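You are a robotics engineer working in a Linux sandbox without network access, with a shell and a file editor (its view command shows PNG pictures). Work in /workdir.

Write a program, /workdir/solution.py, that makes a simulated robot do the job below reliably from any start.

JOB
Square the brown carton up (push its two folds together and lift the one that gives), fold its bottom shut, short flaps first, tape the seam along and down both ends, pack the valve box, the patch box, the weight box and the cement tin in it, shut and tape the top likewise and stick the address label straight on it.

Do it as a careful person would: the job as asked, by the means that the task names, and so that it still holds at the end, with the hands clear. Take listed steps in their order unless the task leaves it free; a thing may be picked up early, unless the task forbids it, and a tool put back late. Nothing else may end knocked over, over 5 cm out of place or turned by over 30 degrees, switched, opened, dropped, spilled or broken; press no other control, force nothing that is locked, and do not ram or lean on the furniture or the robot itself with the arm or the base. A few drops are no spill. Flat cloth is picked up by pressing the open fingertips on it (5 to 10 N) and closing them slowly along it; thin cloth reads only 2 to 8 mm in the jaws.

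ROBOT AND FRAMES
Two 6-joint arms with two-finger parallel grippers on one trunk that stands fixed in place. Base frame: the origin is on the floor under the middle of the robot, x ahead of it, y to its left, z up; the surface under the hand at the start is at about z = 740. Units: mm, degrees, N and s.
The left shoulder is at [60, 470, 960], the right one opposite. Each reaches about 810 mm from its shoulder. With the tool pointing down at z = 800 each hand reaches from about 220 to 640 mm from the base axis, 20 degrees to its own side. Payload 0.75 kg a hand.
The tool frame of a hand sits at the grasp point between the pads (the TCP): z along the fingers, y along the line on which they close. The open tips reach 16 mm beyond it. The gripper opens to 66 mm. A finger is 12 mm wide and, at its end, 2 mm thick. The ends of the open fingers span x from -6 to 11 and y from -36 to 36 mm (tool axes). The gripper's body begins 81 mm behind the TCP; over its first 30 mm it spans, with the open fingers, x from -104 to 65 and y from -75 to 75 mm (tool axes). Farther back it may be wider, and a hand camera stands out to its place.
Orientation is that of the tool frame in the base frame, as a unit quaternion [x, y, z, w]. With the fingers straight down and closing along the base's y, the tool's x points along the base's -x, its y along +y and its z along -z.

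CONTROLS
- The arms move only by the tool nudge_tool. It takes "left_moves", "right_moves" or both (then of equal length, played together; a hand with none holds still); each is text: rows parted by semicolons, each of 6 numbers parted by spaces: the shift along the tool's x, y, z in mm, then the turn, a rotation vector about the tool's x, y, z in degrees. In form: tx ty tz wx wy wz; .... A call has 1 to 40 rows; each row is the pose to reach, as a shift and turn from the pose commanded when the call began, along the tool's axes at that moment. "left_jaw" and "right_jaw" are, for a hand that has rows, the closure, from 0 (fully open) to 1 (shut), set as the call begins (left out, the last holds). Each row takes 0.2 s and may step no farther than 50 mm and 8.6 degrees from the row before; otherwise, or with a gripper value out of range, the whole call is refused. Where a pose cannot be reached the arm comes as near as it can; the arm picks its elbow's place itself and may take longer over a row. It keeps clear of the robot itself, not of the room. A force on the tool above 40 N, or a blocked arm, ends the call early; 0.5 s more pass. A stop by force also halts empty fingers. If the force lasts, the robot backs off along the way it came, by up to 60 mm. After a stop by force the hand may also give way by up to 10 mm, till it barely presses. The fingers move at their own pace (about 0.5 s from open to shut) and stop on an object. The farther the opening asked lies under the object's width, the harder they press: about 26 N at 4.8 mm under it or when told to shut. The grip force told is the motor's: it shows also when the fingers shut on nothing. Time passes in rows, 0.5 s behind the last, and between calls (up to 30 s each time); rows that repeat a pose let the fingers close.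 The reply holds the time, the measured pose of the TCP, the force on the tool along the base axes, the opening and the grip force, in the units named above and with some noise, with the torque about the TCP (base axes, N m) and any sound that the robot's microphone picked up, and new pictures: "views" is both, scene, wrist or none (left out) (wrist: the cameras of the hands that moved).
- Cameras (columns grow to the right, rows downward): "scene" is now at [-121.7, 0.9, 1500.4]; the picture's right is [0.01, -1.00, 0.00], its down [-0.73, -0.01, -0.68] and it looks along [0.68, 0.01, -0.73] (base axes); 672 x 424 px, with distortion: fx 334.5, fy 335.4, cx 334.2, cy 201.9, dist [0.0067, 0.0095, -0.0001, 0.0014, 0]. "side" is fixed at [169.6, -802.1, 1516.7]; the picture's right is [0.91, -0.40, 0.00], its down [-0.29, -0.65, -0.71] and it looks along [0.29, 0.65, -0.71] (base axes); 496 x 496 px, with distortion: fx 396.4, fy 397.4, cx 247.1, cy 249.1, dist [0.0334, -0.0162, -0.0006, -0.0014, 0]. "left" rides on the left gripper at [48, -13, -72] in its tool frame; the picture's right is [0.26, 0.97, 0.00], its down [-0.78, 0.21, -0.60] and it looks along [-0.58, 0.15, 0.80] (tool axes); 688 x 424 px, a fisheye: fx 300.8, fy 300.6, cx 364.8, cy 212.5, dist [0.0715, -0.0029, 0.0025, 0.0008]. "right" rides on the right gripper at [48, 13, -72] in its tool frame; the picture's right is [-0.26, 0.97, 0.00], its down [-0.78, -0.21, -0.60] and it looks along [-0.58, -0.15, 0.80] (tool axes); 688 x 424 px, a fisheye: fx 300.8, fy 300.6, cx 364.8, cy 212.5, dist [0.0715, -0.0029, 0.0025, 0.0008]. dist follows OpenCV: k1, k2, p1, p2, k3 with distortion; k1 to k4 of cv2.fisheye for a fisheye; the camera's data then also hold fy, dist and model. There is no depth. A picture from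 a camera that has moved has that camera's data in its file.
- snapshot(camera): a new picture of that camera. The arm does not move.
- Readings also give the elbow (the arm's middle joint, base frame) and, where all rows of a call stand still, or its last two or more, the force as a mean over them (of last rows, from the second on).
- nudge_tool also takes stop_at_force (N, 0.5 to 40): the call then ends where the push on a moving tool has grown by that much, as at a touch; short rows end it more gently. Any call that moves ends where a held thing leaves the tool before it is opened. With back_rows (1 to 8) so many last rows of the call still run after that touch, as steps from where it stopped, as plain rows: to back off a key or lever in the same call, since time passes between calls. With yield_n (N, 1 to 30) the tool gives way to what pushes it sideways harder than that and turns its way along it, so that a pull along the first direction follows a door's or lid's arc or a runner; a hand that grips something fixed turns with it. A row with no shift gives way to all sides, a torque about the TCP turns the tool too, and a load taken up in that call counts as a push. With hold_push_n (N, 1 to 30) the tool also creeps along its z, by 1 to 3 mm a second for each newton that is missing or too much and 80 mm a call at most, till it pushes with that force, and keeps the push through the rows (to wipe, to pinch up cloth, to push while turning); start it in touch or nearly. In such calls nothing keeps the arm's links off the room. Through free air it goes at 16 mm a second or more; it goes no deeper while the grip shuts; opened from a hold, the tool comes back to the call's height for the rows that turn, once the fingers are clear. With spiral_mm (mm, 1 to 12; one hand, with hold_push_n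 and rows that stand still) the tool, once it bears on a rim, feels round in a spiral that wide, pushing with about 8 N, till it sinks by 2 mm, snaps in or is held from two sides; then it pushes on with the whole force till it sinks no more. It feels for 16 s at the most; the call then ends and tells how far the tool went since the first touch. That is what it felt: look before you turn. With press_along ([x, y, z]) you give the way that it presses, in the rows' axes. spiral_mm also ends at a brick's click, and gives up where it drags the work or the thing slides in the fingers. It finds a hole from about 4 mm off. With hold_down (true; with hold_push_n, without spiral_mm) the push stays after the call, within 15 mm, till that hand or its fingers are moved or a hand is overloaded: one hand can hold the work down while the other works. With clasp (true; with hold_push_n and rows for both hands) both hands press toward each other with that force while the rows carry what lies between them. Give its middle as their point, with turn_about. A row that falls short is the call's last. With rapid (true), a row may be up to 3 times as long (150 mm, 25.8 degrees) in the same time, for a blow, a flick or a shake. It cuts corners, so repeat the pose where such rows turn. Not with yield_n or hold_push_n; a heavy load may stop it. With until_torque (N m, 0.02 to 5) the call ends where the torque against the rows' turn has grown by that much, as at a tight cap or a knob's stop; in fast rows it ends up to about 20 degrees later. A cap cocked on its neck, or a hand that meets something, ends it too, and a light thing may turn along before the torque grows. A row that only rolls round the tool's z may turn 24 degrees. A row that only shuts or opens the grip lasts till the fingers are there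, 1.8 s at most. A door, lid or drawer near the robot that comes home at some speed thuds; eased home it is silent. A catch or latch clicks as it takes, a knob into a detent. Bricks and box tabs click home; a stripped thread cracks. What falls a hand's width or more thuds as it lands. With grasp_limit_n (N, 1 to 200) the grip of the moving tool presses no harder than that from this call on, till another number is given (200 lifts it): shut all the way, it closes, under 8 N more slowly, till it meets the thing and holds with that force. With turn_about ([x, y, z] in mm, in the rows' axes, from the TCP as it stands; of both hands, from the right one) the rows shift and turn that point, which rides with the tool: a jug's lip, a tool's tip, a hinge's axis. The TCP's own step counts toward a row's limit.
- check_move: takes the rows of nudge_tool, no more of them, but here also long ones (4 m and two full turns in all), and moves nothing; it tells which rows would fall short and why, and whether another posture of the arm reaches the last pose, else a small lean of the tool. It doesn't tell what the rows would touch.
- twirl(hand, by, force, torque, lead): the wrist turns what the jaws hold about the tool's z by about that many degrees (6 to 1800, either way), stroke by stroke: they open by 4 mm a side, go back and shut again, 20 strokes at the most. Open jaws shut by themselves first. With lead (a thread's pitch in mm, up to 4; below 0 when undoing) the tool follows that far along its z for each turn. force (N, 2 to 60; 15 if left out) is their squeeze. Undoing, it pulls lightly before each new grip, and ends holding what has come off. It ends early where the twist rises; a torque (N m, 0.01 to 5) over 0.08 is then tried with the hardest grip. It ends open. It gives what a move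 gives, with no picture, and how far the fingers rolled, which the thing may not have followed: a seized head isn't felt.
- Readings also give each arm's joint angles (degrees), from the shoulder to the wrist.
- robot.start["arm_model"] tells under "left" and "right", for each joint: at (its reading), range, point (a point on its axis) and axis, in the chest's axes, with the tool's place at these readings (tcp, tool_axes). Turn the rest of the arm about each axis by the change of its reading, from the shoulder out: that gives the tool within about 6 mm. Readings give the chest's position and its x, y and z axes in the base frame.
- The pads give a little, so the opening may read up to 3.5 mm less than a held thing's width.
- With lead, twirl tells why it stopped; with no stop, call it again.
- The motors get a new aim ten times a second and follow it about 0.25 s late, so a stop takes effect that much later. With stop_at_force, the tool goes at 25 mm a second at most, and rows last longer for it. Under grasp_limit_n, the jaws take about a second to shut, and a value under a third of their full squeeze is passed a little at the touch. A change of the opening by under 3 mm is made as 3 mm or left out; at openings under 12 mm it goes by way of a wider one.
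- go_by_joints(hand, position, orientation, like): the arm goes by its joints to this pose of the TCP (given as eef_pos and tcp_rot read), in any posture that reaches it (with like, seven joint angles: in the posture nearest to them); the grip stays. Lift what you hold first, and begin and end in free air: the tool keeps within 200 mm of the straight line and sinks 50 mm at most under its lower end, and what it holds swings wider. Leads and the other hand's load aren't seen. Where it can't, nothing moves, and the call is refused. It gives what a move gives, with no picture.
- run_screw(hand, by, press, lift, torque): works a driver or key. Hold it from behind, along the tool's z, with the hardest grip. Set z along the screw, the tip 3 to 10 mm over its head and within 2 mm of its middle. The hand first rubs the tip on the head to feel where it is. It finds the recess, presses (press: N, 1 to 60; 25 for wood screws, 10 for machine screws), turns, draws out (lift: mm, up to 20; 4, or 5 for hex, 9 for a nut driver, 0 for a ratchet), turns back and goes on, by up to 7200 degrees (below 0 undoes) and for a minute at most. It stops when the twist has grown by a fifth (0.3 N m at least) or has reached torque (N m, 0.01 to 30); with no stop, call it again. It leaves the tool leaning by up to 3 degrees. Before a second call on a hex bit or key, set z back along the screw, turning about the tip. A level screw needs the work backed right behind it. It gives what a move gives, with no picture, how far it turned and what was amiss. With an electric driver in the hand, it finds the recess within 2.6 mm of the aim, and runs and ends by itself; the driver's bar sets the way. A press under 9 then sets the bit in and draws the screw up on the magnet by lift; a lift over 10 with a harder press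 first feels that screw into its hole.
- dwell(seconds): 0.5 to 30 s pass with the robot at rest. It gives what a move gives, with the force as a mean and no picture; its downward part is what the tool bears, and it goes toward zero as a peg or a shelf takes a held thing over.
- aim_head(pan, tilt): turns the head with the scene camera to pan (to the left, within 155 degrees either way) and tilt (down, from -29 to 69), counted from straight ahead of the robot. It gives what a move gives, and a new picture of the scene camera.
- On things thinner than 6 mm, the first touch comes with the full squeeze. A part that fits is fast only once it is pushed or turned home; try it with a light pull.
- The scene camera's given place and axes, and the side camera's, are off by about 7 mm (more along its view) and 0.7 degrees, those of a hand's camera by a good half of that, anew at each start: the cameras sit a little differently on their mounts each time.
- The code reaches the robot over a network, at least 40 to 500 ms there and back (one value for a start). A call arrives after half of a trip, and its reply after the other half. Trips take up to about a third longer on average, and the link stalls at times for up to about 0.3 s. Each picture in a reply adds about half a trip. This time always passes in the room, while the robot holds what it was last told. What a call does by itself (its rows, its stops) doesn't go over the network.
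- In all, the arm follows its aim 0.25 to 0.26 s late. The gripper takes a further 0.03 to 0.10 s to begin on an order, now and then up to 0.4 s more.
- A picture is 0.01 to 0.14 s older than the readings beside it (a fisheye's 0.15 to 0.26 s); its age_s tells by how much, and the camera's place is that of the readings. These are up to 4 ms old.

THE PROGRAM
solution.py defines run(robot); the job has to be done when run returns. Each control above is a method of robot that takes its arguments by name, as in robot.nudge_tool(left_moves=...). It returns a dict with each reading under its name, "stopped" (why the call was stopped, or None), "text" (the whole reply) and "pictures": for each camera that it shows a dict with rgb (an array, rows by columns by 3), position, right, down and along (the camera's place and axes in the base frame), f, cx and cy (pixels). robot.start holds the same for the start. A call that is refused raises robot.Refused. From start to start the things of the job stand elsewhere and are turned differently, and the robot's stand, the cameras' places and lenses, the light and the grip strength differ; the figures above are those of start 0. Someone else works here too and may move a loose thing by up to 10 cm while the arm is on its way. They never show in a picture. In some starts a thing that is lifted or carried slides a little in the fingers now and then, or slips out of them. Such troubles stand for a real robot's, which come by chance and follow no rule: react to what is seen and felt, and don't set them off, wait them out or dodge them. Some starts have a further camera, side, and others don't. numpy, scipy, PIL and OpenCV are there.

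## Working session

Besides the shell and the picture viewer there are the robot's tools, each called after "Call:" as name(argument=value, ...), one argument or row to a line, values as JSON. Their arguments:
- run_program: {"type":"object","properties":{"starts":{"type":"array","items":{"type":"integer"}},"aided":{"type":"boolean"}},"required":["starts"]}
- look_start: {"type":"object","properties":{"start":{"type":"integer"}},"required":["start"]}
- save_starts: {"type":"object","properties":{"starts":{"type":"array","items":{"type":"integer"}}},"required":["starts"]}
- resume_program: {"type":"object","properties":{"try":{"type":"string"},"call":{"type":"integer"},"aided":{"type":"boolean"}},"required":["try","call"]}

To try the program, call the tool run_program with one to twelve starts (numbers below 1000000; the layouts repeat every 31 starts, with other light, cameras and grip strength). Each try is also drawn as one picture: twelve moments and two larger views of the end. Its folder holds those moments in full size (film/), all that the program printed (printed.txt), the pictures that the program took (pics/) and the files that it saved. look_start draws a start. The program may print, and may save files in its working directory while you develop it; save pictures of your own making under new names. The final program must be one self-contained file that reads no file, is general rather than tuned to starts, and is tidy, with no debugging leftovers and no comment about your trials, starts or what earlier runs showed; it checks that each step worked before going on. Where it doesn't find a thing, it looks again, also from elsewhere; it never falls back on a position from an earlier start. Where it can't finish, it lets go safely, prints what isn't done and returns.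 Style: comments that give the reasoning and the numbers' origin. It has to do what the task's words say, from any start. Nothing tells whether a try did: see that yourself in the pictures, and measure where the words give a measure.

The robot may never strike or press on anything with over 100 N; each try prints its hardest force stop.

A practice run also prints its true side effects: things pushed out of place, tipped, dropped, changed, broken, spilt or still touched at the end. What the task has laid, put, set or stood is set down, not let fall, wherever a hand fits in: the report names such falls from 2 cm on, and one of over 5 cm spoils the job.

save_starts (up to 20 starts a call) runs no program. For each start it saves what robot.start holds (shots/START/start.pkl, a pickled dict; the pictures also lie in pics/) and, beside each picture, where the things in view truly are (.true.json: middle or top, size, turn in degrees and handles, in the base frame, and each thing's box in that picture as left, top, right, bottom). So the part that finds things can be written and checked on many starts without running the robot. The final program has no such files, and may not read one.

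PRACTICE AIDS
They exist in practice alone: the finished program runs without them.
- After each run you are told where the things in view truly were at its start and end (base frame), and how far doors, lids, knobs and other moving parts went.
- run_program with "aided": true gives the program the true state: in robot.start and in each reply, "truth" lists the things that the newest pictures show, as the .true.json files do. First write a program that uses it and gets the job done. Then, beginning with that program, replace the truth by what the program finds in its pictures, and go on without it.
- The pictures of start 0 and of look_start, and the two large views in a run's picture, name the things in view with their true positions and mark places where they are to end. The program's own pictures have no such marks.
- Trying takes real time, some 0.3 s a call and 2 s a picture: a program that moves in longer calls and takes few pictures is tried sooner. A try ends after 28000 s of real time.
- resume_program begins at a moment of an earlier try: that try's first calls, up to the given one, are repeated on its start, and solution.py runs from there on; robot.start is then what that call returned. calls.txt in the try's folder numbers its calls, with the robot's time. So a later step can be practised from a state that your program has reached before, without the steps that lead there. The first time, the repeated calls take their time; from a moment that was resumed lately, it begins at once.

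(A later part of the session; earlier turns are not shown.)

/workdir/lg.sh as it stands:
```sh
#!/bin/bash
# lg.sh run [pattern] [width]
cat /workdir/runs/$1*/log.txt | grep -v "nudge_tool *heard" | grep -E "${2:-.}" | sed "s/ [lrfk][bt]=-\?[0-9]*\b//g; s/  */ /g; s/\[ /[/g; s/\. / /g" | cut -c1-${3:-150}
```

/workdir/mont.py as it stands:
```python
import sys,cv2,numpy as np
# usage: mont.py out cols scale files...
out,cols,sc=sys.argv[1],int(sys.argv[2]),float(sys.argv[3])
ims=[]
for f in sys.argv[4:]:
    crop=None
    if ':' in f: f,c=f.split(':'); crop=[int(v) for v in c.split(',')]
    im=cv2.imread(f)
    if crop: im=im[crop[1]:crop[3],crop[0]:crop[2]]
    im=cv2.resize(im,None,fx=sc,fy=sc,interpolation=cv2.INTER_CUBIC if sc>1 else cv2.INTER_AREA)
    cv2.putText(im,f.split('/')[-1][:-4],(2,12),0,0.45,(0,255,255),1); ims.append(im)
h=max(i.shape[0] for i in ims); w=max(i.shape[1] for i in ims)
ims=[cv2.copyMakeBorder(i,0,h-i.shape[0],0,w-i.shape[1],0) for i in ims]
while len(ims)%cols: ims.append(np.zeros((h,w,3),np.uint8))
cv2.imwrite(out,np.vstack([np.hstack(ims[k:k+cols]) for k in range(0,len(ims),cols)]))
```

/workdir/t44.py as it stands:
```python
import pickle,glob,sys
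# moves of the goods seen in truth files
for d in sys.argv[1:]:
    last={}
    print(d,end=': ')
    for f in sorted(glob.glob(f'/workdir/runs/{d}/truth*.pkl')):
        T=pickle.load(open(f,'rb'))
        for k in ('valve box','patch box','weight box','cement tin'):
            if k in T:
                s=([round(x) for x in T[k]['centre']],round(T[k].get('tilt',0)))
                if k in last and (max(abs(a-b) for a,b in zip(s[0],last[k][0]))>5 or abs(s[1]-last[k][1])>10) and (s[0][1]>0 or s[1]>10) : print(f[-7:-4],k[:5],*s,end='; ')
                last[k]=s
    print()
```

```bash
cd /workdir; cat src/d_things.py
```

```text
# ---------------------------------------------------------------- the things
# Sizes were measured on the things themselves. The carton's walls are 240 x 170 inside and 3.5 thick.

HALF_LONG, HALF_SHORT, FLAP = 122.0, 87.0, 85.0     # to the middle of the card
SHORT_DROP = 4.0                                    # the short flaps are hinged this much nearer the middle
ON_FLAPS, ON_BOTTOM = 187.0, 103.0                  # height of the upper long hinges, upside down and upright
FLAT_LONG, FLAT_HALF = 411.0, 136.0


def outline_of(panel):
    return [(panel[k], panel[(k + 1) % 4]) for k in range(4)]


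def flat_model(x):
    """The flat carton. x: the middle of its left fold and its yaw; the carton lies toward that frame's -y."""
    frame = level(*x[:3], TABLE + 9)
    top = np.array([(-FLAT_HALF, 0, -3), (FLAT_HALF, 0, -3), (FLAT_HALF, -FLAT_LONG, 2), (-FLAT_HALF, -FLAT_LONG, 2)])
    slots = [((s * 52, -170, 3), (s * FLAT_HALF, -170, 3)) for s in (1, -1)]
    return at(frame, np.array(outline_of(top) + slots)), at(frame, top[None])


def tube(frame, depth, skew, flaps):
    """Lines and panels of the opened carton. The frame is in the middle of one opening, with y along the seam and
    z out of the carton. flaps: how far the flaps at +y, -y, +x and -x are folded in; skew: degrees off square."""
    wide = (HALF_SHORT + 1) * vec(cos(skew), sin(skew), 0)
    long = (HALF_LONG + 1) * Y
    lines, panels = [], []
    for out, along, drop, angle in zip((long, -long, wide, -wide), (wide, wide, long, long), (SHORT_DROP, SHORT_DROP, 0, 0), flaps):
        inward = -unit(out - along * (out @ along) / (along @ along))
        hinge, foot, side = out - drop * Z, out - (depth - drop * (depth > 150)) * Z, along - 3 * unit(along)
        tip = hinge + FLAP * (Z * cos(angle) + inward * sin(angle))
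        panels += [(foot - along, foot + along, hinge + along, hinge - along), (hinge - side, hinge + side, tip + side, tip - side)]
        lines += [(foot - along, foot + along)] + outline_of(panels[-1])
    lines += [(i * long + j * wide - depth * Z, i * long + j * wide) for i in (1, -1) for j in (1, -1)]
    return at(frame, np.array(lines)), at(frame, np.array(panels))


def standing_model(height):
    """x: place and yaw, skew, and the four upper flaps."""
    return lambda x: tube(level(*x[:3], TABLE + height), height, x[3], x[4:])


def shut_model(top):
    """x: shift and turn from top, and lift."""
    return lambda x: tube(top @ level(*x), top[2, 3] - TABLE, 0, (90, 90, 90, 90))


def lying_frame(x):
    """The frame of the opening that faces the robot, for a carton on its side. x: place, yaw and skew."""
    return level(*x[:3], TABLE + 2 + HALF_SHORT * cos(x[3])) @ pose(-51 * X, rot(Y, -90))


def half_turned_model(x):
    """The taped carton on its side, its opening away from the robot. x: place and yaw of its walls' middle."""
    return tube(level(*x, TABLE + HALF_SHORT + 2) @ pose(51 * X, rot(Y, 90)), ON_BOTTOM, 0, (0, 0, 0, 0))


def lying_model(x):
    return tube(lying_frame(x), ON_FLAPS, x[3], (0, 0, 0, 0))


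# The goods: length, width and height, and the colour that each is known by.
VALVE, PATCH, WEIGHT, TIN = "valve box", "patch box", "weight box", "cement tin"
SIZES = {VALVE: (85, 48, 42), PATCH: (80, 52, 32), WEIGHT: (70, 45, 34), TIN: (50, 50, 52)}
COLOUR = {VALVE: "green", PATCH: "red", WEIGHT: "blue", TIN: "yellow"}
# The tape gun lies on its side. Its frame is on the roller, x toward the nose and y toward the roll.
GUN_MIDDLE = TABLE + 29
HANDLE = block((-295, -168), (22, 44), (-17, 17))
HUB = ring(-105, 59, 37, [25], 20)
# The label lies on the feeder, x toward its heading; the peel bar sticks out beside its free end.
FEEDER_TOP = TABLE + 75
LABEL_HALF = vec(57, 38)
LABEL_SHEET = block((-57, 57), (-38, 38), [0])
LABEL_WHITE = np.vstack([LABEL_SHEET, block((-32, -24), (-50, 50), [0])])


class Good:
    """One of the goods as it lies: its length, width and height, and its frame on the bench, with x along its length."""

    def __init__(self, name, size, frame=None):
        self.name, self.size, self.frame = name, size, frame
        a, b, h = size
        self.round = name == TIN and size == SIZES[TIN]
        if name == TIN:
            self.corners = ring(0, 0, a / 2, (0, h), 20) if self.round else ring(0, h / 2, h / 2, (-a / 2, a / 2), 20)[:, (2, 0, 1)]
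        else:
            self.corners = block((-a / 2, a / 2), (-b / 2, b / 2), (0, h))
        # The jaws open no wider than need be: some goods stand only 3 cm from their neighbours.
        self.opening = b + 13.0

    def moved(self, frame):
        return Good(self.name, self.size, frame)


def fit_patches(view, outlines, corners, floor, fits_here, yaws):
    """Fits a shape, whose frame is at the height floor, to each patch. Returns (mean miss, frame), best first."""
    found = []
    for outline in outlines:
        middle = view.at_height(outline, floor + corners[:, 2].mean()).mean(0)
        if fits_here(middle) and view.holds(outline, 1).all():
            guesses = [(*(middle - rot(Z, yaw) @ corners.mean(0))[:2], yaw) for yaw in yaws]
            x, miss = fit_outline(view, outline, lambda x: at(level(*x, floor), corners), guesses, vec(99, 99, 60))
            found.append((miss, level(*x, floor)))
    return sorted(found, key=lambda f: f[0])


def find_good(view, name, fits_here):
    """(mean miss, good) for each patch of its colour and each face that it may lie on, best first.

    Where some print is missed, a wrong face fits better by up to 1.1 mm in a hand's picture and 2 mm in the head's."""
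    a, b, h = SIZES[name]
    # The tin's white lid reaches 25 mm from its yellow tag. Lying, its ends mirror the bench, and 8 mm of it don't show.
    outlines = blobs(view, COLOUR[name], 32 * view.f[0] / (view.eye[2] - TABLE - h))
    sizes = [(a, b, h)] + ([(h - 8, a - 1, b - 1)] if name == TIN else [(a, h, b), (b, h, a)])
    return sorted(((miss, good.moved(frame)) for good in (Good(name, size) for size in sizes)
                   for miss, frame in fit_patches(view, outlines, good.corners, TABLE, fits_here, (0,) if good.round else (0, 60, 120))),
                  key=lambda f: f[0] + (f[1].size != SIZES[name]) * (1.3 if view.fisheye else 2.2))


def find_gun(view):
    """The gun's frame from its red handle and its red hub, or None."""
    outlines = blobs(view, "red")
    handles, hubs = (fit_patches(view, outlines, shape - shape.mean(0) * (1, 1, 0), GUN_MIDDLE, lambda p: p[1] < -150, yaws)
                     for shape, yaws in ((HANDLE, (-50, 0, 50)), (HUB, (0,))))
    apart = (HUB.mean(0) - HANDLE.mean(0)) * (1, 1, 0)
    pairs = [(a + b + abs(norm(hub[:3, 3] - handle[:3, 3]) - norm(apart)), handle[:3, 3], hub[:3, 3])
             for a, handle in handles for b, hub in hubs]
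    miss, handle, hub = min(pairs, key=lambda p: p[0], default=(99, None, None))
    if miss > 20:
        return None
    turn = rot(Z, math.degrees(math.atan2(*(hub - handle)[1::-1]) - math.atan2(apart[1], apart[0])))
    return pose((handle + hub) / 2 - turn @ (HUB.mean(0) + HANDLE.mean(0)) * (0.5, 0.5, 0), turn)


def find_fallen_gun(view):
    """The gun's frame, or None. Its handle leaves four ways for it to lie, and the roll's place tells which."""
    wood, found = colour_mask(view, "wood").astype(np.float32), []
    for miss, handle in fit_patches(view, blobs(view, "red"), HANDLE - HANDLE.mean(0), GUN_MIDDLE, lambda p: p[1] < -50, (0, 60, 120)):
        for turn in (np.eye(3), rot(X, 180), rot(Y, 180), rot(Z, 180)) if miss < 5 else ():
            gun = handle @ pose(r=turn) @ pose(-HANDLE.mean(0))
            pixels = view.pixel(at(gun, ring(-105, 59, 48, (-20, 20), 20)))
            if view.holds(pixels).all():
                found.append((np.mean(np.maximum(view.read(pixels, wood), is_robot(view.read(pixels)) / 2)), gun))
    bare, gun = min(found, key=lambda f: f[0], default=(1, None))
    return gun if bare < 0.25 else None


def looks_shut(view, top):
    """A shut end is evenly lit (its log brightness spreads by 0.02 to 0.06), while an open one is not (0.2 or more)."""
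    return view.read(view.pixel(at(top, grid((-65, -45, 45, 65), range(-90, 91, 20), [0]))))[:, 2].std() < 0.14


def tape_marks(view, top, spots):
    """By how much the tape's orange (0.1 to 0.3 on top, 0.5 to 1 on the walls) shows at each spot of the seam."""
    points = at(top, spots[:, None] + grid((-52, -42, 42, 52, -9, 9), [0], [0]))
    pixels = view.pixel(points)
    tones, free = view.read(pixels), unhidden(view.eye, at(top, spots), tube(top, ON_BOTTOM, 0, (90,) * 4)[1])
    warmth = tones[..., :2].sum(2)
    return (warmth[:, 4:].mean(1) - np.median(warmth[:, :4], axis=1)) * (free & np.all(view.holds(pixels) & (warmth > 0.2), 1))


def rim(radius, height, first, last):
    points = [(-105 + radius * cos(a), 59 + radius * sin(a), height) for a in np.linspace(first, last, 1 + (last - first) // 12)]
    return list(zip(points, points[1:]))


def held_gun_model(tool):
    """The rims of the tape roll, as far as the holding hand's camera sees them. x: as for on_handle."""
    lines = np.array(rim(55, 24, 100, 290) + rim(38, 24, 110, 280) + rim(55, -24, 140, 260))
    handle = np.array([[(-295, 21, 17), (-166, 21, 17), (-166, 45, 17), (-295, 45, 17)]])
    return lambda x: tuple(at(tool @ inv(on_handle(*x)), part) for part in (lines, handle))


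def label_model(height):
    def model(x):
        sheet = at(level(*x, height), np.array([(1, 1, 0), (1, -1, 0), (-1, -1, 0), (-1, 1, 0)]) * (*LABEL_HALF, 0))
        return np.array(outline_of(sheet)), []
    return model


def held_label_model(pinch):
    """The label hanging from the fingertips at pinch. x: its shift along and across, its turn and its droop."""
    def model(x):
        spine = [vec(-15, 0, 0), vec(0, 0, 0)]
        for share in (0.55, 1.15, 1.3):
            spine.append(spine[-1] + 33 * rot(Y, share * x[3]) @ X)
        sides = [[point + side * LABEL_HALF[1] * Y for point in spine] for side in (1, -1)]
        lines = [pair for side in sides for pair in zip(side, side[1:])] + [(sides[0][-1], sides[1][-1])]
        return at(pinch @ level(*x[:3], 0), np.array(lines)), []
    return model


def find_label(view, height, white, yaw, fits_here):
    """The label's frame, or None."""
    found = fit_patches(view, blobs(view, "white"), white, height, fits_here, (yaw - 25, yaw + 25))
    if not found or found[0][0] > 8:
        return None
    x, _ = fit_edges([view], label_model(height), (*found[0][1][:2, 3], yaw_of(found[0][1])), (4, 4, 4), (3, 2))
    return level(*x, height)
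```

```bash
cd /workdir; ./lg.sh 114_start51 "gun|laid|tail" 200 | head -24; ls runs/114_start51/s6[2-8]*.png; python3 mont.py v/a.png 3 0.62 runs/114_start51/s629_scene.png runs/114_start51/s653_right.png runs/114_start51/s662_scene.png runs/114_start51/s650_right.png runs/114_start51/s048_scene.png runs/114_start51/s667_right.png; grep -n "def fetching" -A32 src/f_moves.py; grep -n "def laying_down" -A14 src/f_moves.py; grep -n "def gun_path" -A14 src/f_moves.py
```

```text
#48 gun [634.8 -626.4 769 ] -13 1.0
#214 gun [632.5 -630.1 769 ] -14 1.0
#284 laid r at [446.1 -548.3 767.4] err [0.9 -0.2 2.1] [-0.3 -0.5 -0.1] F [1.8 -1.1 9.3] w 21.8
#288 gun [612.3 -661.5 769 ] -24 1.0
#309 gun [614.3 -657.3 769 ] -24 1.0
#312 gun [614.3 -657.3 769 ] -24 1.0
#316 tail r at [414.9 -533.8 764.5] err [1.6 -0.8 0.5] [0.3 -0 -0.4] F [-8.6 0.3 3 ] w 21.8
#322 gun [630.9 -624.2 769 ] -12 1.0
#329 === done 8 put the gun back and check the bottom's tape cpu 3 t None
#552 gun [629.7 -627.6 769 ] -13 1.0
#625 laid r at [446.9 -552.4 766.9] err [-0.6 -1.2 1.4] [-0 -0.3 -0.3] F [-1.9 -0.6 13.9] w 21.8
#629 gun [608 -658.5 769 ] -23 1.0
#650 gun [608.9 -655.1 769 ] -23 1.0
#653 gun [608.9 -655.1 769 ] -23 1.0
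#657 tail r at [451.2 -553.5 762.3] err [-0.9 -0.1 -1.7] [0.6 0.3 -0.7] F [-0.7 0.4 8.3] w 21.8
#662 gun [659.4 -663.3 769 ] -22 1.0
#682 PRINT again: the tape gun can't be put in its place [('finish_taping', 2372), ('put_gun_back', 2231), ('fetch_gun', 2165)]
#688 gun [659.5 -663.3 769 ] -22 1.0
#708 PRINT again: the tape gun can't be put in its place [('finish_taping', 2372), ('put_gun_back', 2231), ('fetch_gun', 2165)]
#713 gun [659.4 -663.3 769 ] -22 1.0
#733 PRINT again: the tape gun can't be put in its place [('finish_taping', 2372), ('put_gun_back', 2231), ('fetch_gun', 2165)]
#733 FAILED 18 put the gun back and check the top's tape Trouble("the tape gun can't be put in its place") [('attempt', 1590), ('finish_taping', 2372), ('put_gun_back', 2231), ('fetch_gun', 2165)]
#738 gun [659.3 -663.3 769 ] -22 1.0
runs/114_start51/s629_scene.png
runs/114_start51/s631_scene.png
runs/114_start51/s635_right.png
runs/114_start51/s638_right.png
runs/114_start51/s641_right.png
runs/114_start51/s644_right.png
runs/114_start51/s647_right.png
runs/114_start51/s650_right.png
runs/114_start51/s653_right.png
runs/114_start51/s662_scene.png
runs/114_start51/s664_scene.png
runs/114_start51/s667_right.png
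runs/114_start51/s670_right.png
runs/114_start51/s673_right.png
runs/114_start51/s676_right.png
runs/114_start51/s679_right.png
runs/114_start51/s682_right.png
runs/114_start51/s688_scene.png
146:def fetching(gun, home, along, slant, facing, extra_turn):
147-    """A fallen gun is taken by its handle's tail, so that it swings down to hang. It can then be turned about the
148-    plumb line and be laid down with the right side up: the hand slants, which leaves the nose ahead, and sinks round it.
149-    extra_turn: 0, or 360 to turn the other way round."""
150-    tool, reach = on_fallen_gun(gun, along, slant, facing), 10 - along
151-    nose = at(home, (10, 33, 0))
152-    arc = [pose(nose + reach * (Z * sin(a) - home[:3, 0] * cos(a)) - (5 + 17 * sin(a)) * Z, axes(lean(tilt, home[:3, 0]), facing * home[:3, 1]))
153-           for a, tilt in zip((76, 65, 50, 35, 20, 10, 0), (35, 35, 30, 25, 20, 15, 10))]
154-    up, over = shifted(tool, (reach + 40) * Z), shifted(arc[0], 60 * Z)
155-    turn = wrap(yaw_of(home) + 90 - math.degrees(math.atan2(gun[1, 1], gun[0, 1])), 360)
156-    turn -= math.copysign(extra_turn, turn)
157-    swing = [pose(blend(up, over, s)[:3, 3], rot(Z, s * turn) @ up[:3, :3]) for s in np.linspace(0, 1, 9)]
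158-    return [backed(tool, 110), tool] + swing + [over] + arc
159-
160-
161-def shoving(axis, out):
162-    """Both hands against the end walls; low down, they come more from above so as to stay over the robot's stand."""
163-    low = np.interp(axis[2, 3] - TABLE, (80, 160), (1, 0))
164-    return {L: axis @ tips((HALF_LONG + 3 + out) * Y, lean(78 - 21 * low, -Y), X),
165-            R: axis @ tips(-(HALF_LONG + 3 + out) * Y, lean(78 - 12 * low, Y), Z)}
166-
167-
168-def askew_for_reach(axis):
169-    """The least turn of the axis with which the right hand can come down beside the far end."""
170-    for turn in range(0, -15, -2):
171-        tool = shoving(axis @ pose(r=rot(Z, turn)), 18)[R]
172-        if ease(R, [shifted(tool, 70 * Z), tool]) > 2.5:
173-            break
174-    return pose(r=rot(Z, turn))
175-
176-
177-def truing(axis, twist, askew, out):
178-    """The left hand's two tips lie across an end wall and twist it; the right hand holds against them."""
126:def laying_down(gun, hold):
127-    """The gun hangs nose down, so its nose comes on the bench first, and the hand then sinks round that point.
128-    The pads turn about a point some mm behind the TCP. However deep the grip, the fingertips stay off the bench."""
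129-    tool, nose = gun_path(gun)[2], vec(8, 0, -27)
130-    flat = tool @ inv(on_handle(12))
131-    return [pose(at(flat @ pose(nose, rot(Y, s * (hold[0] - 12))), (hold[2], 33, max(hold[3] + 4 * (1 - s), -9)) - nose), tool[:3, :3])
132-            for s in np.linspace(1, 0, 7)]
133-
134-
135-def on_fallen_gun(gun, along, slant, facing):
136-    """facing: whether the tool's y is the gun's (1) or against it (-1)."""
137-    return pose(at(gun, (along, 33, 0)) - 5 * Z, axes(lean(slant, gun[:3, 0]), facing * gun[:3, 1]))
138-
139-
140-def pulling(gun, home, slant, facing):
118:def gun_path(gun):
119-    """Look, approach, grip and lift. The jaws may come a little askew, to keep the wrist's roll off its end."""
120-    def path(twist):
121-        tool = gun @ on_handle(12, twist)
122-        return [shifted(tool, gun[:3, :3] @ (60, 10, 150)), backed(tool, 60), tool, shifted(tool, 170 * Z)]
123-    return max(map(path, (0, 4, -4, 8, -8, 12, -12)), key=lambda poses: min(8, ease(R, poses, 1)))
124-
125-
126-def laying_down(gun, hold):
127-    """The gun hangs nose down, so its nose comes on the bench first, and the hand then sinks round that point.
128-    The pads turn about a point some mm behind the TCP. However deep the grip, the fingertips stay off the bench."""
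129-    tool, nose = gun_path(gun)[2], vec(8, 0, -27)
130-    flat = tool @ inv(on_handle(12))
131-    return [pose(at(flat @ pose(nose, rot(Y, s * (hold[0] - 12))), (hold[2], 33, max(hold[3] + 4 * (1 - s), -9)) - nose), tool[:3, :3])
132-            for s in np.linspace(1, 0, 7)]
```

View /workdir/v/a.png

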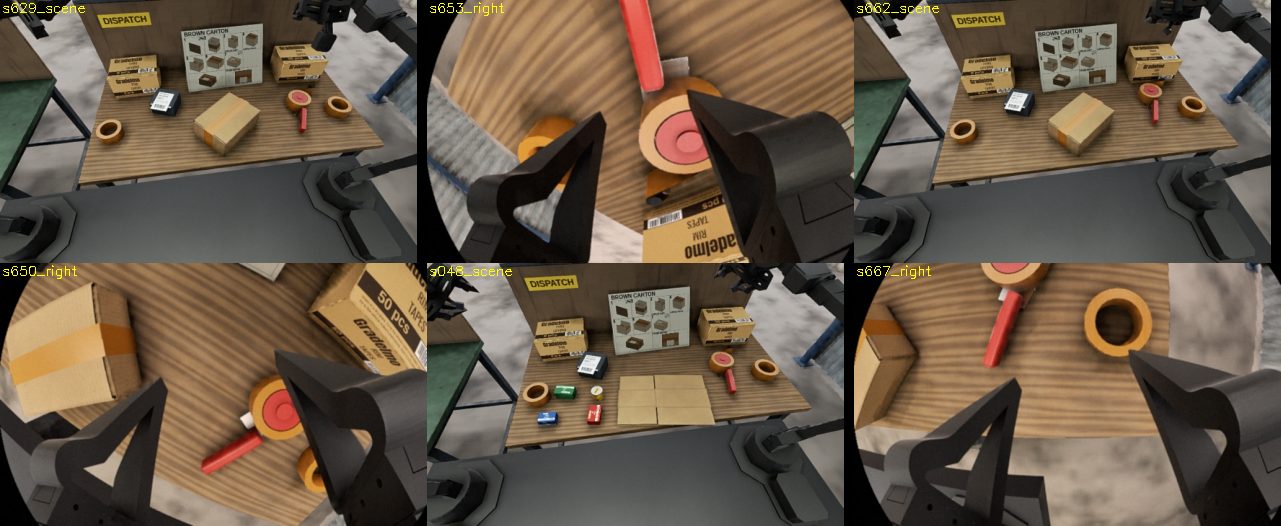

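```bash
cd /workdir; for r in runs/11[234]_start*; do echo $r $(grep -E "^#[0-9]+ (gun|laid)" $r/log.txt | sed -E 's/^#[0-9]+ //; s/ +/ /g; s/ err.*//; s/769\. *\]//; s/ 1\.0$//; s/laid r at.*/|/' | tr '\n' ' ' | sed -E 's/\.[0-9]*//g; s/gun//g; s/\[ ?//g; s/ +/ /g'); done; sed -n 140,145p src/f_moves.py; sed -n 100,117p src/f_moves.py
```

```text
runs/112_start10 658 -510 6 663 -521 7
runs/112_start11 612 -658 5 609 -654 6 | 608 -656 6 606 -653 7 | 606 -655 6
runs/112_start3 627 -575 2
runs/112_start6 599 -585 -2
runs/112_start7 668 -544 1 671 -544 1 | 665 -517 9 670 -514 11 | 660 -512 10
runs/112_start9 604 -619 16 602 -615 16 | 602 -619 17 600 -614 18 | 598 -619 17
runs/113_start10 659 -511 5 665 -513 6 | 671 -495 12 671 -495 12
runs/113_start12 614 -556 6 615 -554 6 | 613 -552 7 615 -550 8 | 613 -549 8
runs/113_start14 665 -579 32 671 -580 32 | 662 -578 32 667 -578 33 | 659 -575 33
runs/113_start15 608 -613 5 608 -611 6 599 -617 7 597 -617 7 | 597 -616 8 596 -614 8 589 -621 7 589 -618 8 | 588 -615 9
runs/113_start3 629 -575 2 625 -571 2 | 626 -570 3 624 -566 4 | 630 -567 4
runs/113_start6 599 -584 -3 600 -587 -2 | 598 -558 4 600 -560 6 | 606 -559 5 609 -559 7 586 -574 2 589 -575 4 | 583 -574 2
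runs/114_start41 659 -512 5 662 -512 6 | 655 -499 10 658 -498 11 | 650 -495 11
runs/114_start47 657 -608 5 660 -607 6 | 652 -605 6 655 -606 7 | 651 -604 7
runs/114_start49 638 -513 28 641 -513 29 | 633 -510 29 636 -511 30 | 629 -507 30
runs/114_start50 617 -536 15
runs/114_start51 634 -626 -13 632 -630 -14 | 612 -661 -24 614 -657 -24 614 -657 -24 630 -624 -12 629 -627 -13 | 608 -658 -23 608 -655 -23 608 -655 -23 659 -663 -22 659 -663 -22 659 -663 -22 659 -663 -22
runs/114_start52 690 -585 2
def pulling(gun, home, slant, facing):
    """Slides a fallen gun some way toward its place."""
    tool, way = on_fallen_gun(gun, -184, slant, facing), at(home, -140 * X) - at(gun, -184 * X)
    return [backed(tool, 110), tool, shifted(tool, min(100, norm(way)) * unit(way))]



def holding_aside(top, height):
    """The left hand's shut fingers on the far long flap, near its hinge and clear of the gun's way."""
    return top @ tips((66, 68, height), lean(60, vec(-1, -1.2, 0)), Z)


def on_handle(slant, twist=0, along=-192, height=-5, roll=0):
    """The right hand on the gun's handle, in the gun's frame. A pinch can't keep the gun from tipping; so the hand
    slants toward the nose, and the handle's tail comes to rest against the palm. Overloaded, it rolls round the fingers."""
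    return pose((along, 33, height), rot(Z, twist) @ axes(lean(slant, X), -Y) @ rot(Z, -roll))


def rolling(top, along, height, pitch, bank=0.0, swing=8.0):
    """The gun's frame with its roller over the seam. At pitch 0 its nose points to the carton's -y, at 90 down; the
    bank lifts the hand. At the carton's ends the handle swings a little toward the robot, or the arm would not reach."""
    return top @ pose((0, along, height), rot(Z, swing * cos(pitch)) @ axes(-X, x=-Y * cos(pitch) - Z * sin(pitch)) @ rot(X, -bank))
```

```bash
cd /workdir; ./lg.sh 114_start52 . 230 | tail -28; ls runs/114_start52/*.png | tail -42 | tr '\n' ' '; python3 t44.py 114_start52 | tail -12; sed -n 180,262p src/f_moves.py
```

```text
#34 === done 0 calibrate cpu 31 t None
#34 [-0.9 -0.1 0.1 2.3 -0.3 -3.6 -1.4 -0.1 -5.1 -0.1 0.2 0.2 0.8 0.5 -0.3 -2.5 -0.1 1.2 4.4 -0.1 0.1 -0.5 -0.5 -0.4 1.6 3.6 1.7 -0.1 0.4 0.1]
#37 flat [521.3 -66 -1.6] 0.75 no carton in truth
#38 label [599.8 78 ] -6.1
#40 valve box (85, 48, 42) [365.7 46.7] 3 ('err', array([0.7, -0.3]), -1, 0)
#45 patch box (80, 32, 52) [398.2 196.4] 104 ('err', array([-4.8, -1.6]), -4, 0)
#47 weight box (70, 45, 34) [504.6 140.8] 5 ('err', array([5.6, 2.8]), -2, 0)
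#61 cement tin (50, 50, 52) [463.6 3.6] 5 ('err', array([2.6, 0.6]), -38, 0)
#63 gun [690.3 -585.1 769 ] 2 1.0
#63 === done 1 find the things cpu 2 t None
#63 plan [375 -60.] 0 margin 17 front 305.0 395.0 [1.7 0.8] touch -10 13
#66 valve box (85, 48, 42) [367.3 46.5] 5 ('err', array([2.3, -0.5]), 1, 0)
#70 at good l at [366.9 46 773.1] err [0.7 -0.4 -0.6] [-0.4 -0.3 0.5] F [4 -5.8 3.7] w 60.8
#71 gripped l at [365.8 46.7 771.7] err [-0.5 0.3 -1.9] [-0 -0.2 0.3] F [0 1.4 3.7] w 47.2
#76 put l at [371 298.9 772.3] err [2 -1.1 1.7] [-0.1 -0.5 0.3] F [1.1 -0.5 8.1] w 47.2
#78 valve box (85, 48, 42) [370 300.] 0 ('err', array([5., 253.]), -4, 0)
#81 cement tin (50, 50, 52) [463.9 -0.2] 5 ('err', array([2.9, -3.2]), -38, 0)
#85 at good l at [464.6 0.3 783.5] err [0.9 -1.6 0.9] [-0.3 -0.3 -0.1] F [5.2 -5.5 3.8] w 61.2
#86 gripped l at [464.2 0.3 781.7] err [0.5 -1.6 -1 ] [-0.4 -0.1 0.1] F [-9.2 9.4 2.2] w 48.8
#88 nudge_tool stopped in row 6 (left hand): the held thing left the tool; the commanded pose is now the [-6.7, 3.4, -1.8] [4.9, 2.4, 5.7]
#88 PRINT again: the left hand has lost what it held [('make_room', 1848), ('set_down', 1827), ('travel', 1218)]
#112 PRINT again: the cement tin isn't seen [('recover', 1605), ('see_good', 1632)]
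#134 PRINT again: the cement tin isn't seen [('recover', 1605), ('see_good', 1632)]
#134 FAILED 2 make room Trouble("the cement tin isn't seen") [('attempt', 1589), ('recover', 1605), ('see_good', 1632)]
runs/114_start52/film.png runs/114_start52/s037_scene.png runs/114_start52/s038_scene.png runs/114_start52/s040_scene.png runs/114_start52/s042_scene.png runs/114_start52/s045_left.png runs/114_start52/s047_scene.png runs/114_start52/s049_scene.png runs/114_start52/s052_left.png runs/114_start52/s055_left.png runs/114_start52/s058_left.png runs/114_start52/s061_left.png runs/114_start52/s063_scene.png runs/114_start52/s066_left.png runs/114_start52/s081_left.png runs/114_start52/s094_scene.png runs/114_start52/s097_left.png runs/114_start52/s100_left.png runs/114_start52/s103_left.png runs/114_start52/s106_left.png runs/114_start52/s109_left.png runs/114_start52/s112_left.png runs/114_start52/s116_scene.png runs/114_start52/s119_left.png runs/114_start52/s122_left.png runs/114_start52/s125_left.png runs/114_start52/s128_left.png runs/114_start52/s131_left.png runs/114_start52/s134_left.png runs/114_start52/s138_scene.png runs/114_start52/s141_left.png runs/114_start52/s144_left.png runs/114_start52/s147_left.png runs/114_start52/s150_left.png runs/114_start52/s153_left.png runs/114_start52/s156_left.png 114_start52: 081 valve [371, 299, 761] 0; 094 cemen [454, 89, 766] 180; 
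    return {L: axis @ pose(end, rot(Z, twist)) @ tips((0, 0, 0), lean(78, -Y), Z),
            R: axis @ pose(-end) @ askew @ tips((0, 0, 0), lean(78, Y), Z)}


def turning(axis, roll, out):
    """Both hands roll with the carton, as in a lathe; the left's mount swings over the top, clear of bench and stand.
    Fingertips that slant by more than some 12 degrees are slippery, so both come nearly square.
    The right hand tips over its two as it rolls, so that it comes a little from above both before and after."""
    return {L: axis @ tips((HALF_LONG + 3 + out) * Y, lean(80, -Y), rot(Y, roll - 145) @ X),
            R: axis @ pose(r=rot(Y, roll)) @ tips(-(HALF_LONG + 3 + out) * Y, lean(90 - 8 * cos(roll), Y), Z)}


def at_level(top, height):
    return level(*top[:2, 3], yaw_of(top), TABLE + height)


def turning_steps(top, first=180):
    """The axis lies 75 mm from the carton's bottom, which keeps the turning hand off the bench before and after."""
    steps = [(115 if first == 180 else 88, first)] + [(190, roll) for roll in range(first, -1, -15)] + [(88, 0), (73, 0)]
    return [(at_level(top, height), roll) for height, roll in steps]


def standing_path(lying, standing):
    """The right hand takes the upper long flap's edge and tips the carton up over its far lower edge, then turns it.
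    At first it points a little down, to stay over the robot's own stand."""
    yaw, path = math.degrees(math.atan2(-lying[0, 1], lying[1, 1])), []
    for share in np.linspace(0, 1, 21):
        angle, way = 90 * min(1, share / 0.75), max(0, share - 0.4) / 0.6
        turn = rot(Z, yaw + way * (yaw_of(standing) - yaw)) @ rot(Y, angle - 90)
        place = (1 - way) * at(lying, -51 * Z) + way * standing[:3, 3] + 51 * turn[:, 2]
        top = pose((*place[:2], TABLE + (HALF_SHORT + 2) * cos(angle) + ON_FLAPS * sin(angle)), turn)
        path.append(top @ tips((HALF_SHORT, 0, FLAP - 24), lean(max(0, 10 - angle), -X), Y))
    # The way out leans toward the shoulder, as the arm is nearly stretched.
    return [backed(path[0], 55)] + path + [top @ tips((HALF_SHORT, 0, FLAP + 22), lean(14, X), Y)]


def grasps(good):
    """(slant, tool pose in the good's frame): across its width, the pads' middle over its middle, the mount up."""
    height = max(good.size[2] - 24, 11)
    for yaw in range(0, 360, 30 if good.round else 180):
        way = vec(cos(yaw), sin(yaw), 0)
        for slant in (12, 24, 0, 36):
            yield slant, tips(height * Z + 11 * sin(slant) * way, lean(slant, way), way)


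def taking(tool):
    """Look, approach, grip and lift. From straight behind the grasp the good would be at the picture's edge."""
    return [tool @ pose((22, 0, -105)), backed(tool, 45), tool, shifted(tool, 80 * Z)]


# Each good's place on the carton's floor (across, along) and the hand's slant there. They stand side by side, as
# the short flaps dip into the carton when they are folded. The slants keep the hand's body between the flaps.
SLOTS = {VALVE: (33, -58, 30), PATCH: (-33, 35, 5), WEIGHT: (33, 35, 5), TIN: (-33, -56, 30)}


def packing_path(top, good, grasp):
    """From over the flaps at the left end, till the good's lowest edge is on the floor, which is two cards thick."""
    across, along, slant = SLOTS[good.name]
    turn = top[:3, :3] @ rot(Y, -math.copysign(19, across)) @ axes(lean(slant, -Y), x=Y)
    corners = at(inv(grasp), good.corners) @ turn.T
    tool = pose((*(at(top, (across, along, 0)) - corners.mean(0))[:2], TABLE + 7 - corners[:, 2].min()), turn)
    over = pose(at(top, (0, 25, tool[2, 3] + 210 - top[2, 3])), top[:3, :3] @ axes(lean(max(slant, 20), -Y), x=Y))
    return [over, shifted(tool, 80 * Z), tool]


def good_balls(good):
    a, b, h = good.size
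    if good.round:
        return points_as_balls(ring(0, 0, 15, (10, h - 10), 8), 10)
    return points_as_balls(grid(np.linspace(8 - a / 2, a / 2 - 8, 5), np.linspace(8 - b / 2, b / 2 - 8, 3), (8, h - 8)), 9)


def on_label(slant, twist, across=0.0):
    """The left hand on the label's free end, 15 mm in, with that end bent up by slant. In the label's frame."""
    way = vec(cos(twist), sin(twist), 0)
    return pose((15 - LABEL_HALF[0], across, 0), rot(Y, slant)) @ tips((0, 0, 0), way, np.cross(Z, way))


def peeling(label, slant, twist):
    """Look, approach, pinch and peel."""
    tool = label @ on_label(slant, twist)
    return [shifted(backed(tool, 50), 60 * Z), backed(tool, 30), tool] + [shifted(tool, label[:3, :3] @ d) for d in ((5, 0, 45), (10, 0, 130))]
```

```bash
cd /workdir; python3 mont.py v/a.png 2 0.95 runs/114_start52/s094_scene.png runs/114_start52/s100_left.png runs/114_start52/s103_left.png runs/114_start52/s049_scene.png; grep -h -i -E "slip|left the tool" runs/1[01]*/log.txt | grep stopped | cut -c1-110 | head -30; grep -n "def blobs" -A22 src/b_view.py; grep -n "def colour_mask" -B16 -A14 src/b_view.py
```

```text
#536 nudge_tool stopped in row 16 (right hand): the held thing left the tool; the commanded pose is now th  [-
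#359 nudge_tool stopped in row 5 (left hand): the held thing left the tool; the commanded pose is now the   [2
#88 nudge_tool stopped in row 5 (left hand): the held thing left the tool; the commanded pose is now the   [-1
#60 nudge_tool stopped in row 5 (left hand): the held thing left the tool; the commanded pose is now the   [-4
#244 nudge_tool stopped in row 10 (right hand): the held thing left the tool; the commanded pose is now th  [-
#422 nudge_tool stopped in row 5 (left hand): the held thing left the tool; the commanded pose is now the   [-
#572 nudge_tool stopped in row 8 (right hand): the held thing left the tool; the commanded pose is now the  [1
#376 nudge_tool stopped in row 5 (left hand): the held thing left the tool; the commanded pose is now the   [-
#638 nudge_tool stopped in row 8 (right hand): the held thing left the tool; the commanded pose is now the  [-
#88 nudge_tool stopped in row 6 (left hand): the held thing left the tool; the commanded pose is now the   [-6
105:def blobs(view, name, with_print=0):
106-    """Outlines (pixels) of the patches of a colour. White that touches one and reaches no farther than with_print
107-    pixels from it is print, and belongs to it."""
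108-    mask = colour_mask(view, name).astype(np.uint8)
109-    mask &= cv2.morphologyEx(mask, cv2.MORPH_OPEN, np.ones((2, 2), np.uint8))
110-    if with_print:
111-        away = cv2.distanceTransform(1 - mask, cv2.DIST_L2, 3)
112-        whites, count = ndimage.label(colour_mask(view, "white"))
113-        index = np.arange(count + 1)
114-        belongs = (ndimage.minimum(away, whites, index) < 4.5) & (ndimage.maximum(away, whites, index) < with_print) & (index > 0)
115-        mask |= belongs[whites]
116-    count, groups = cv2.connectedComponents(cv2.dilate(mask, disc(5 if view.fisheye else 3)))
117-    groups *= mask
118-    found = [np.argwhere(groups == k)[:, ::-1] for k in np.flatnonzero(np.bincount(groups.ravel(), minlength=count) > 25) if k]
119-    return [cv2.convexHull(p.astype(np.int32))[:, 0].astype(float) for p in found]
120-
121-
122-def fit_outline(view, outline, shape, guesses, spread):
123-    """Fits a convex shape to a patch: in each of 24 directions both must reach equally far.
124-
125-    shape(x) gives the shape's corners. Returns x and the mean miss in mm."""
126-    rays = view.ray(outline)
127-    frame = axes(rays.mean(0), view.pose[:3, 1])
72-
73-    def read(self, pixels, image=None):
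74-        image = self.tone if image is None else image
75-        rows = pixels.reshape(-1, pixels.shape[-2], 2).astype(np.float32)
76-        values = cv2.remap(image, rows[..., 0], rows[..., 1], cv2.INTER_LINEAR, borderMode=cv2.BORDER_REPLICATE)
77-        return values.reshape(pixels.shape[:-1] + image.shape[2:])
78-
79-
80-def colour_cast(views):
81-    """What a camera adds to the tones, from the warm part of what it shows of the bench."""
82-    bench = grid(range(310, 620, 6), range(-700, 330, 6), [TABLE])
83-    tones = np.vstack([v.read(p[v.holds(p)]) for v in views for p in [v.pixel(bench)] if v.holds(p).any()])
84-    wood = tones[tones[:, :2].sum(1) > 0.25]
85-    return (np.median(wood, 0) - vec(*WOOD, 0)).astype(np.float32)
86-
87-
88:def colour_mask(view, name):
89-    """Bounds between the printed colours and the wood, which lie 0.3 or more apart in tone."""
90-    u, v, light = np.moveaxis(cv2.GaussianBlur(view.tone, (0, 0), 0.6), 2, 0)
91-    # Deep shade is grainy, so a stronger colour is asked for there.
92-    shade = np.maximum(0, -1.2 - light)
93-    return {"green": (u < -0.15 - 0.3 * shade) & (v > -0.02 + 0.1 * shade),
94-            "blue": (u < -0.08) & (v < -0.2 - 0.3 * shade),
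95-            "red": (u > 0.36) & (v < 0.02 + 0.45 * u - 0.1 * u * u),
96-            "yellow": (v > 0.62) & (u < 0.04 + 0.25 * v) & (u > -0.1),
97-            "white": (light > 0.1) & (u < 0.13) & (u > -0.2) & (v < 0.16) & (v > -0.2),
98-            "wood": (np.abs(u - WOOD[0]) < 0.12) & (np.abs(v - WOOD[1]) < 0.17) & (light > -1.1)}[name]
99-
100-
101-def disc(size):
102-    return cv2.getStructuringElement(cv2.MORPH_ELLIPSE, (int(size) | 1,) * 2)
```

View /workdir/v/a.png

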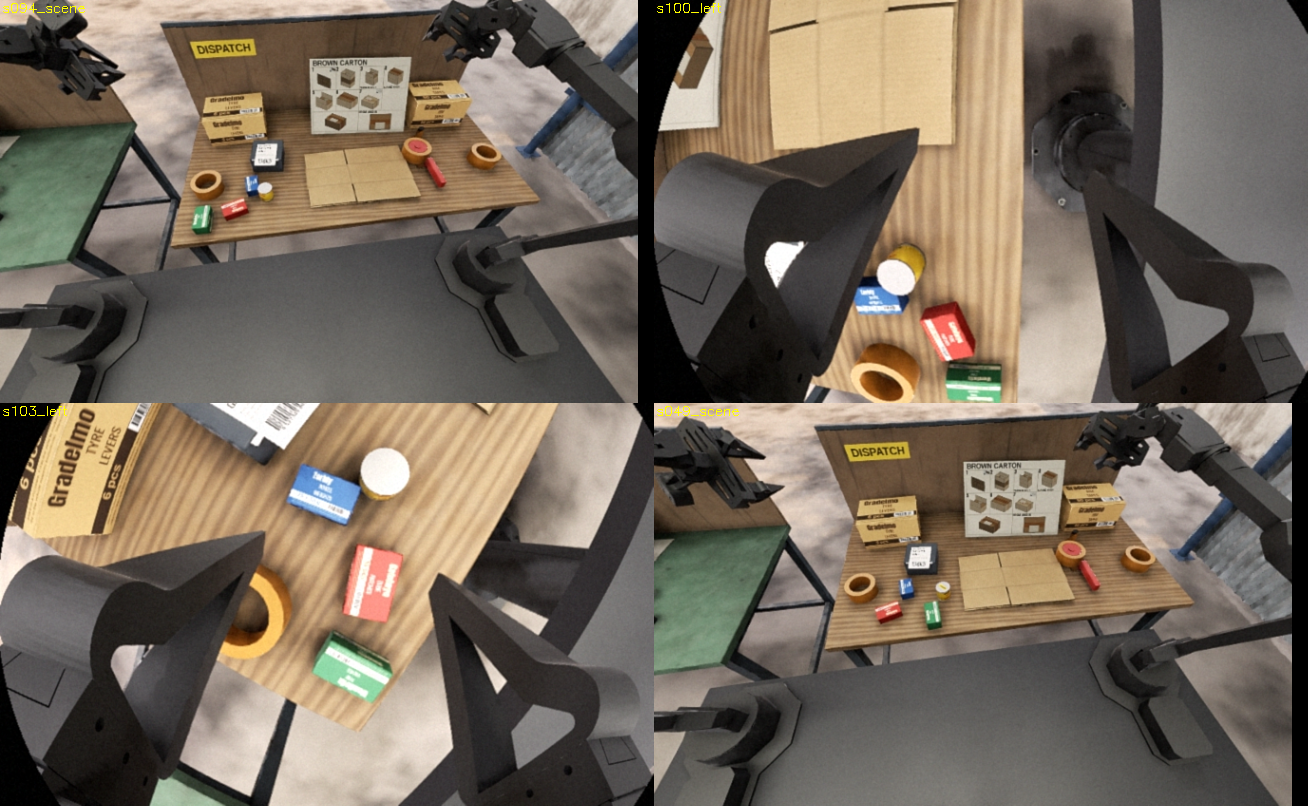

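```bash
cd /workdir; sed -n 84,92p runs/114_start52/calls.txt; grep -l "left the tool" runs/1[01]*/log.txt | while read f; do echo $f; grep -B2 -A3 "left hand): the held thing left the tool" $f | cut -c1-130 | grep -v "^--" | grep -E "gripped|box|tin"; done | head -40; cat runs/114_start52/printed.txt | tail -5 | cut -c1-300
```

```text
84 150.1 s nudge_tool
85 151.3 s nudge_tool
86 154.2 s nudge_tool
87 155.9 s nudge_tool
88 158.8 s nudge_tool
89 159.7 s nudge_tool
90 161.3 s nudge_tool
91 162.2 s nudge_tool
92 163.2 s go_by_joints
runs/104_start2/log.txt
runs/104_start4/log.txt
#358 gripped l at [602.5 198.2 762.2] err [-1.6  0.8 -3.4] [0.3 0.7 0. ] F [-12.6   7.5   3.8] w 50.5
#381 patch box (80, 52, 32) [606.9 196.9] 1 ('err', array([ 9.9, -6.1]), 8, 0)
runs/106_start5/log.txt
#87 gripped l at [455.5  63.  781.4] err [ 0.5 -0.9 -2.3] [-0.2  0.1  0.6] F [-1.9  0.7  5.1] w 48.7
#97 cement tin (50, 50, 52) [456.9  57.4] 6 ('err', array([-3.1,  1.4]), 40, 0)
runs/113_start14/log.txt
#59 gripped l at [317.  198.1 764.7] err [-0.2  2.3 -1.9] [0.1 0.2 0.3] F [-2.6  1.9  3. ] w 50.5
#66 patch box (80, 32, 52) [319.1 198.3] -44 ('err', array([-0.9,  5.3]), -4, 0)
runs/113_start15/log.txt
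#421 gripped l at [439.1 131.5 765.8] err [ 0.3 -0.6 -0.9] [ 0.1 -0.3  0. ] F [-0.1  0.7  6. ] w 44.3
#429 weight box (70, 34, 45) [433.6 133.4] 81 ('err', array([-1.4, -1.6]), -2, 0)
runs/113_start3/log.txt
#375 gripped l at [313.  355.7 772.8] err [ 3.1 -1.6  0.2] [-0.5 -0.5 -0. ] F [-4.8  3.9  7.5] w 46.7
#383 valve box (48, 42, 85) [298.7 343.6] 55 ('err', array([-11.3, -14.4]), 7, 0)
runs/113_start6/log.txt
runs/114_start52/log.txt
#86 gripped l at [464.2   0.3 781.7] err [ 0.5 -1.6 -1. ] [-0.4 -0.1  0.1] F [-9.2  9.4  2.2] w 48.8
#112 PRINT again: the cement tin isn't seen [('recover', 1605), ('see_good', 1632)]
#134 PRINT again: the cement tin isn't seen [('recover', 1605), ('see_good', 1632)]
again: the left hand has lost what it held [('make_room', 1848), ('set_down', 1827), ('travel', 1218)]
again: the cement tin isn't seen [('recover', 1605), ('see_good', 1632)]
again: the cement tin isn't seen [('recover', 1605), ('see_good', 1632)]
FAILED 2 make room Trouble("the cement tin isn't seen")
```

Call:
resume_program(
  try="114_start52",
  call=87,
)

```text
start 52: the program ran to its end; ended at 157 s after 4 calls; force stops 0; side effects: depot cement is still touched; picture: runs/116_start52/film.png
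truly, at the start (base frame, mm): brown carton middle [515.0, -186.0, 742.0], turned -92.0 degrees; valve box middle [365.0, 47.0, 761.0], turned 4.0 degrees; brown carton inside top [470.0, -185.0, 828.0], turned -92.0 degrees; patch box middle [403.0, 198.0, 756.0], turned 108.0 degrees; weight box middle [499.0, 138.0, 757.0], turned -173.0 degrees; cement tin middle [461.0, 3.0, 766.0], turned 43.0 degrees; address label middle [600.0, 77.0, 815.0], turned -97.0 degrees; brown carton back bottom flap middle [416.0, -353.0, 752.0], turned to 0.0 degrees (shut 90.0, open 0.0); brown carton front bottom flap middle [421.0, -183.0, 742.0], turned to 0.0 degrees (shut 90.0, open 0.0); brown carton left bottom flap middle [426.0, -148.0, 749.0], turned to 0.0 degrees (shut 90.0, open 0.0); brown carton back wall middle [510.0, -356.0, 752.0], turned to 178.0 degrees (shut 90.0, open 0.0); brown carton left wall middle [516.0, -151.0, 749.0], turned to 2.0 degrees (shut 90.0, open 0.0); brown carton back top flap middle [604.0, -359.0, 752.0], turned to 0.0 degrees (shut 90.0, open 0.0); brown carton front top flap middle [608.0, -189.0, 742.0], turned to 0.0 degrees (shut 90.0, open 0.0); brown carton left top flap middle [605.0, -153.0, 749.0], turned to 0.0 degrees (shut 90.0, open 0.0); spare tape roll middle [520.0, 300.0, 764.0], turned -90.0 degrees
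truly, at the end (base frame, mm): brown carton middle [515.0, -186.0, 742.0], turned -92.0 degrees; valve box middle [371.0, 299.0, 761.0], turned -1.0 degrees; brown carton inside top [470.0, -185.0, 828.0], turned -92.0 degrees; patch box middle [403.0, 198.0, 756.0], turned 108.0 degrees; weight box middle [499.0, 138.0, 757.0], turned -173.0 degrees; cement tin middle [462.0, 4.0, 846.0], turned 42.0 degrees; address label middle [600.0, 77.0, 815.0], turned -97.0 degrees; brown carton left bottom flap middle [426.0, -148.0, 749.0], turned to 0.0 degrees (shut 90.0, open 0.0); brown carton left wall middle [516.0, -151.0, 749.0], turned to 2.0 degrees (shut 90.0, open 0.0); label feeder middle [626.0, 74.0, 777.0], turned -97.0 degrees; brown carton front bottom flap middle [421.0, -183.0, 742.0], turned to 0.0 degrees (shut 90.0, open 0.0); brown carton left top flap middle [605.0, -153.0, 749.0], turned to 0.0 degrees (shut 90.0, open 0.0); brown carton front top flap middle [608.0, -189.0, 742.0], turned to 0.0 degrees (shut 90.0, open 0.0); spare tape roll middle [520.0, 300.0, 764.0], turned -90.0 degrees; brown carton back bottom flap middle [416.0, -353.0, 752.0], turned to 0.0 degrees (shut 90.0, open 0.0); brown carton back wall middle [510.0, -356.0, 752.0], turned to 178.0 degrees (shut 90.0, open 0.0)
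truly, parts that move: brown carton back bottom flap turns from 90 (shut) to 0 (open) degrees: 0 at the start, 0 to 0 on the way, 0 at the end; brown carton front bottom flap turns from 90 (shut) to 0 (open) degrees: 0 at the start, 0 to 0 on the way, 0 at the end; brown carton left bottom flap turns from 90 (shut) to 0 (open) degrees: 0 at the start, 0 to 0 on the way, 0 at the end; brown carton back wall turns from 90 (shut) to 0 (open) degrees: 178 at the start, 178 to 178 on the way, 178 at the end; brown carton left wall turns from 90 (shut) to 0 (open) degrees: 2 at the start, 2 to 2 on the way, 2 at the end; brown carton back top flap turns from 90 (shut) to 0 (open) degrees: 0 at the start, 0 to 0 on the way, 0 at the end; brown carton front top flap turns from 90 (shut) to 0 (open) degrees: 0 at the start, 0 to 0 on the way, 0 at the end; brown carton left top flap turns from 90 (shut) to 0 (open) degrees: 0 at the start, 0 to 0 on the way, 0 at the end
left_eef_pos: [460.4, 0.0, 857.6]
left_ft_force: [-2.7, 2.6, -9.6]
left_wrist_torque: [-0.3, -0.26, 0.1]
left_joint angles: [45.3, 48.2, 0.0, 56.0, 15.6, 58.3, -43.8]
left_elbow: [245.1, 283.0, 1115.9]
right_eef_pos: [484.6, -397.9, 1215.9]
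right_ft_force: [1.2, 0.4, -0.6]
right_wrist_torque: [-0.01, -0.01, -0.03]
right_joint angles: [8.7, -16.7, 0.0, 94.8, 2.7, 45.6, 31.4]
right_elbow: [31.3, -474.1, 1263.8]
```

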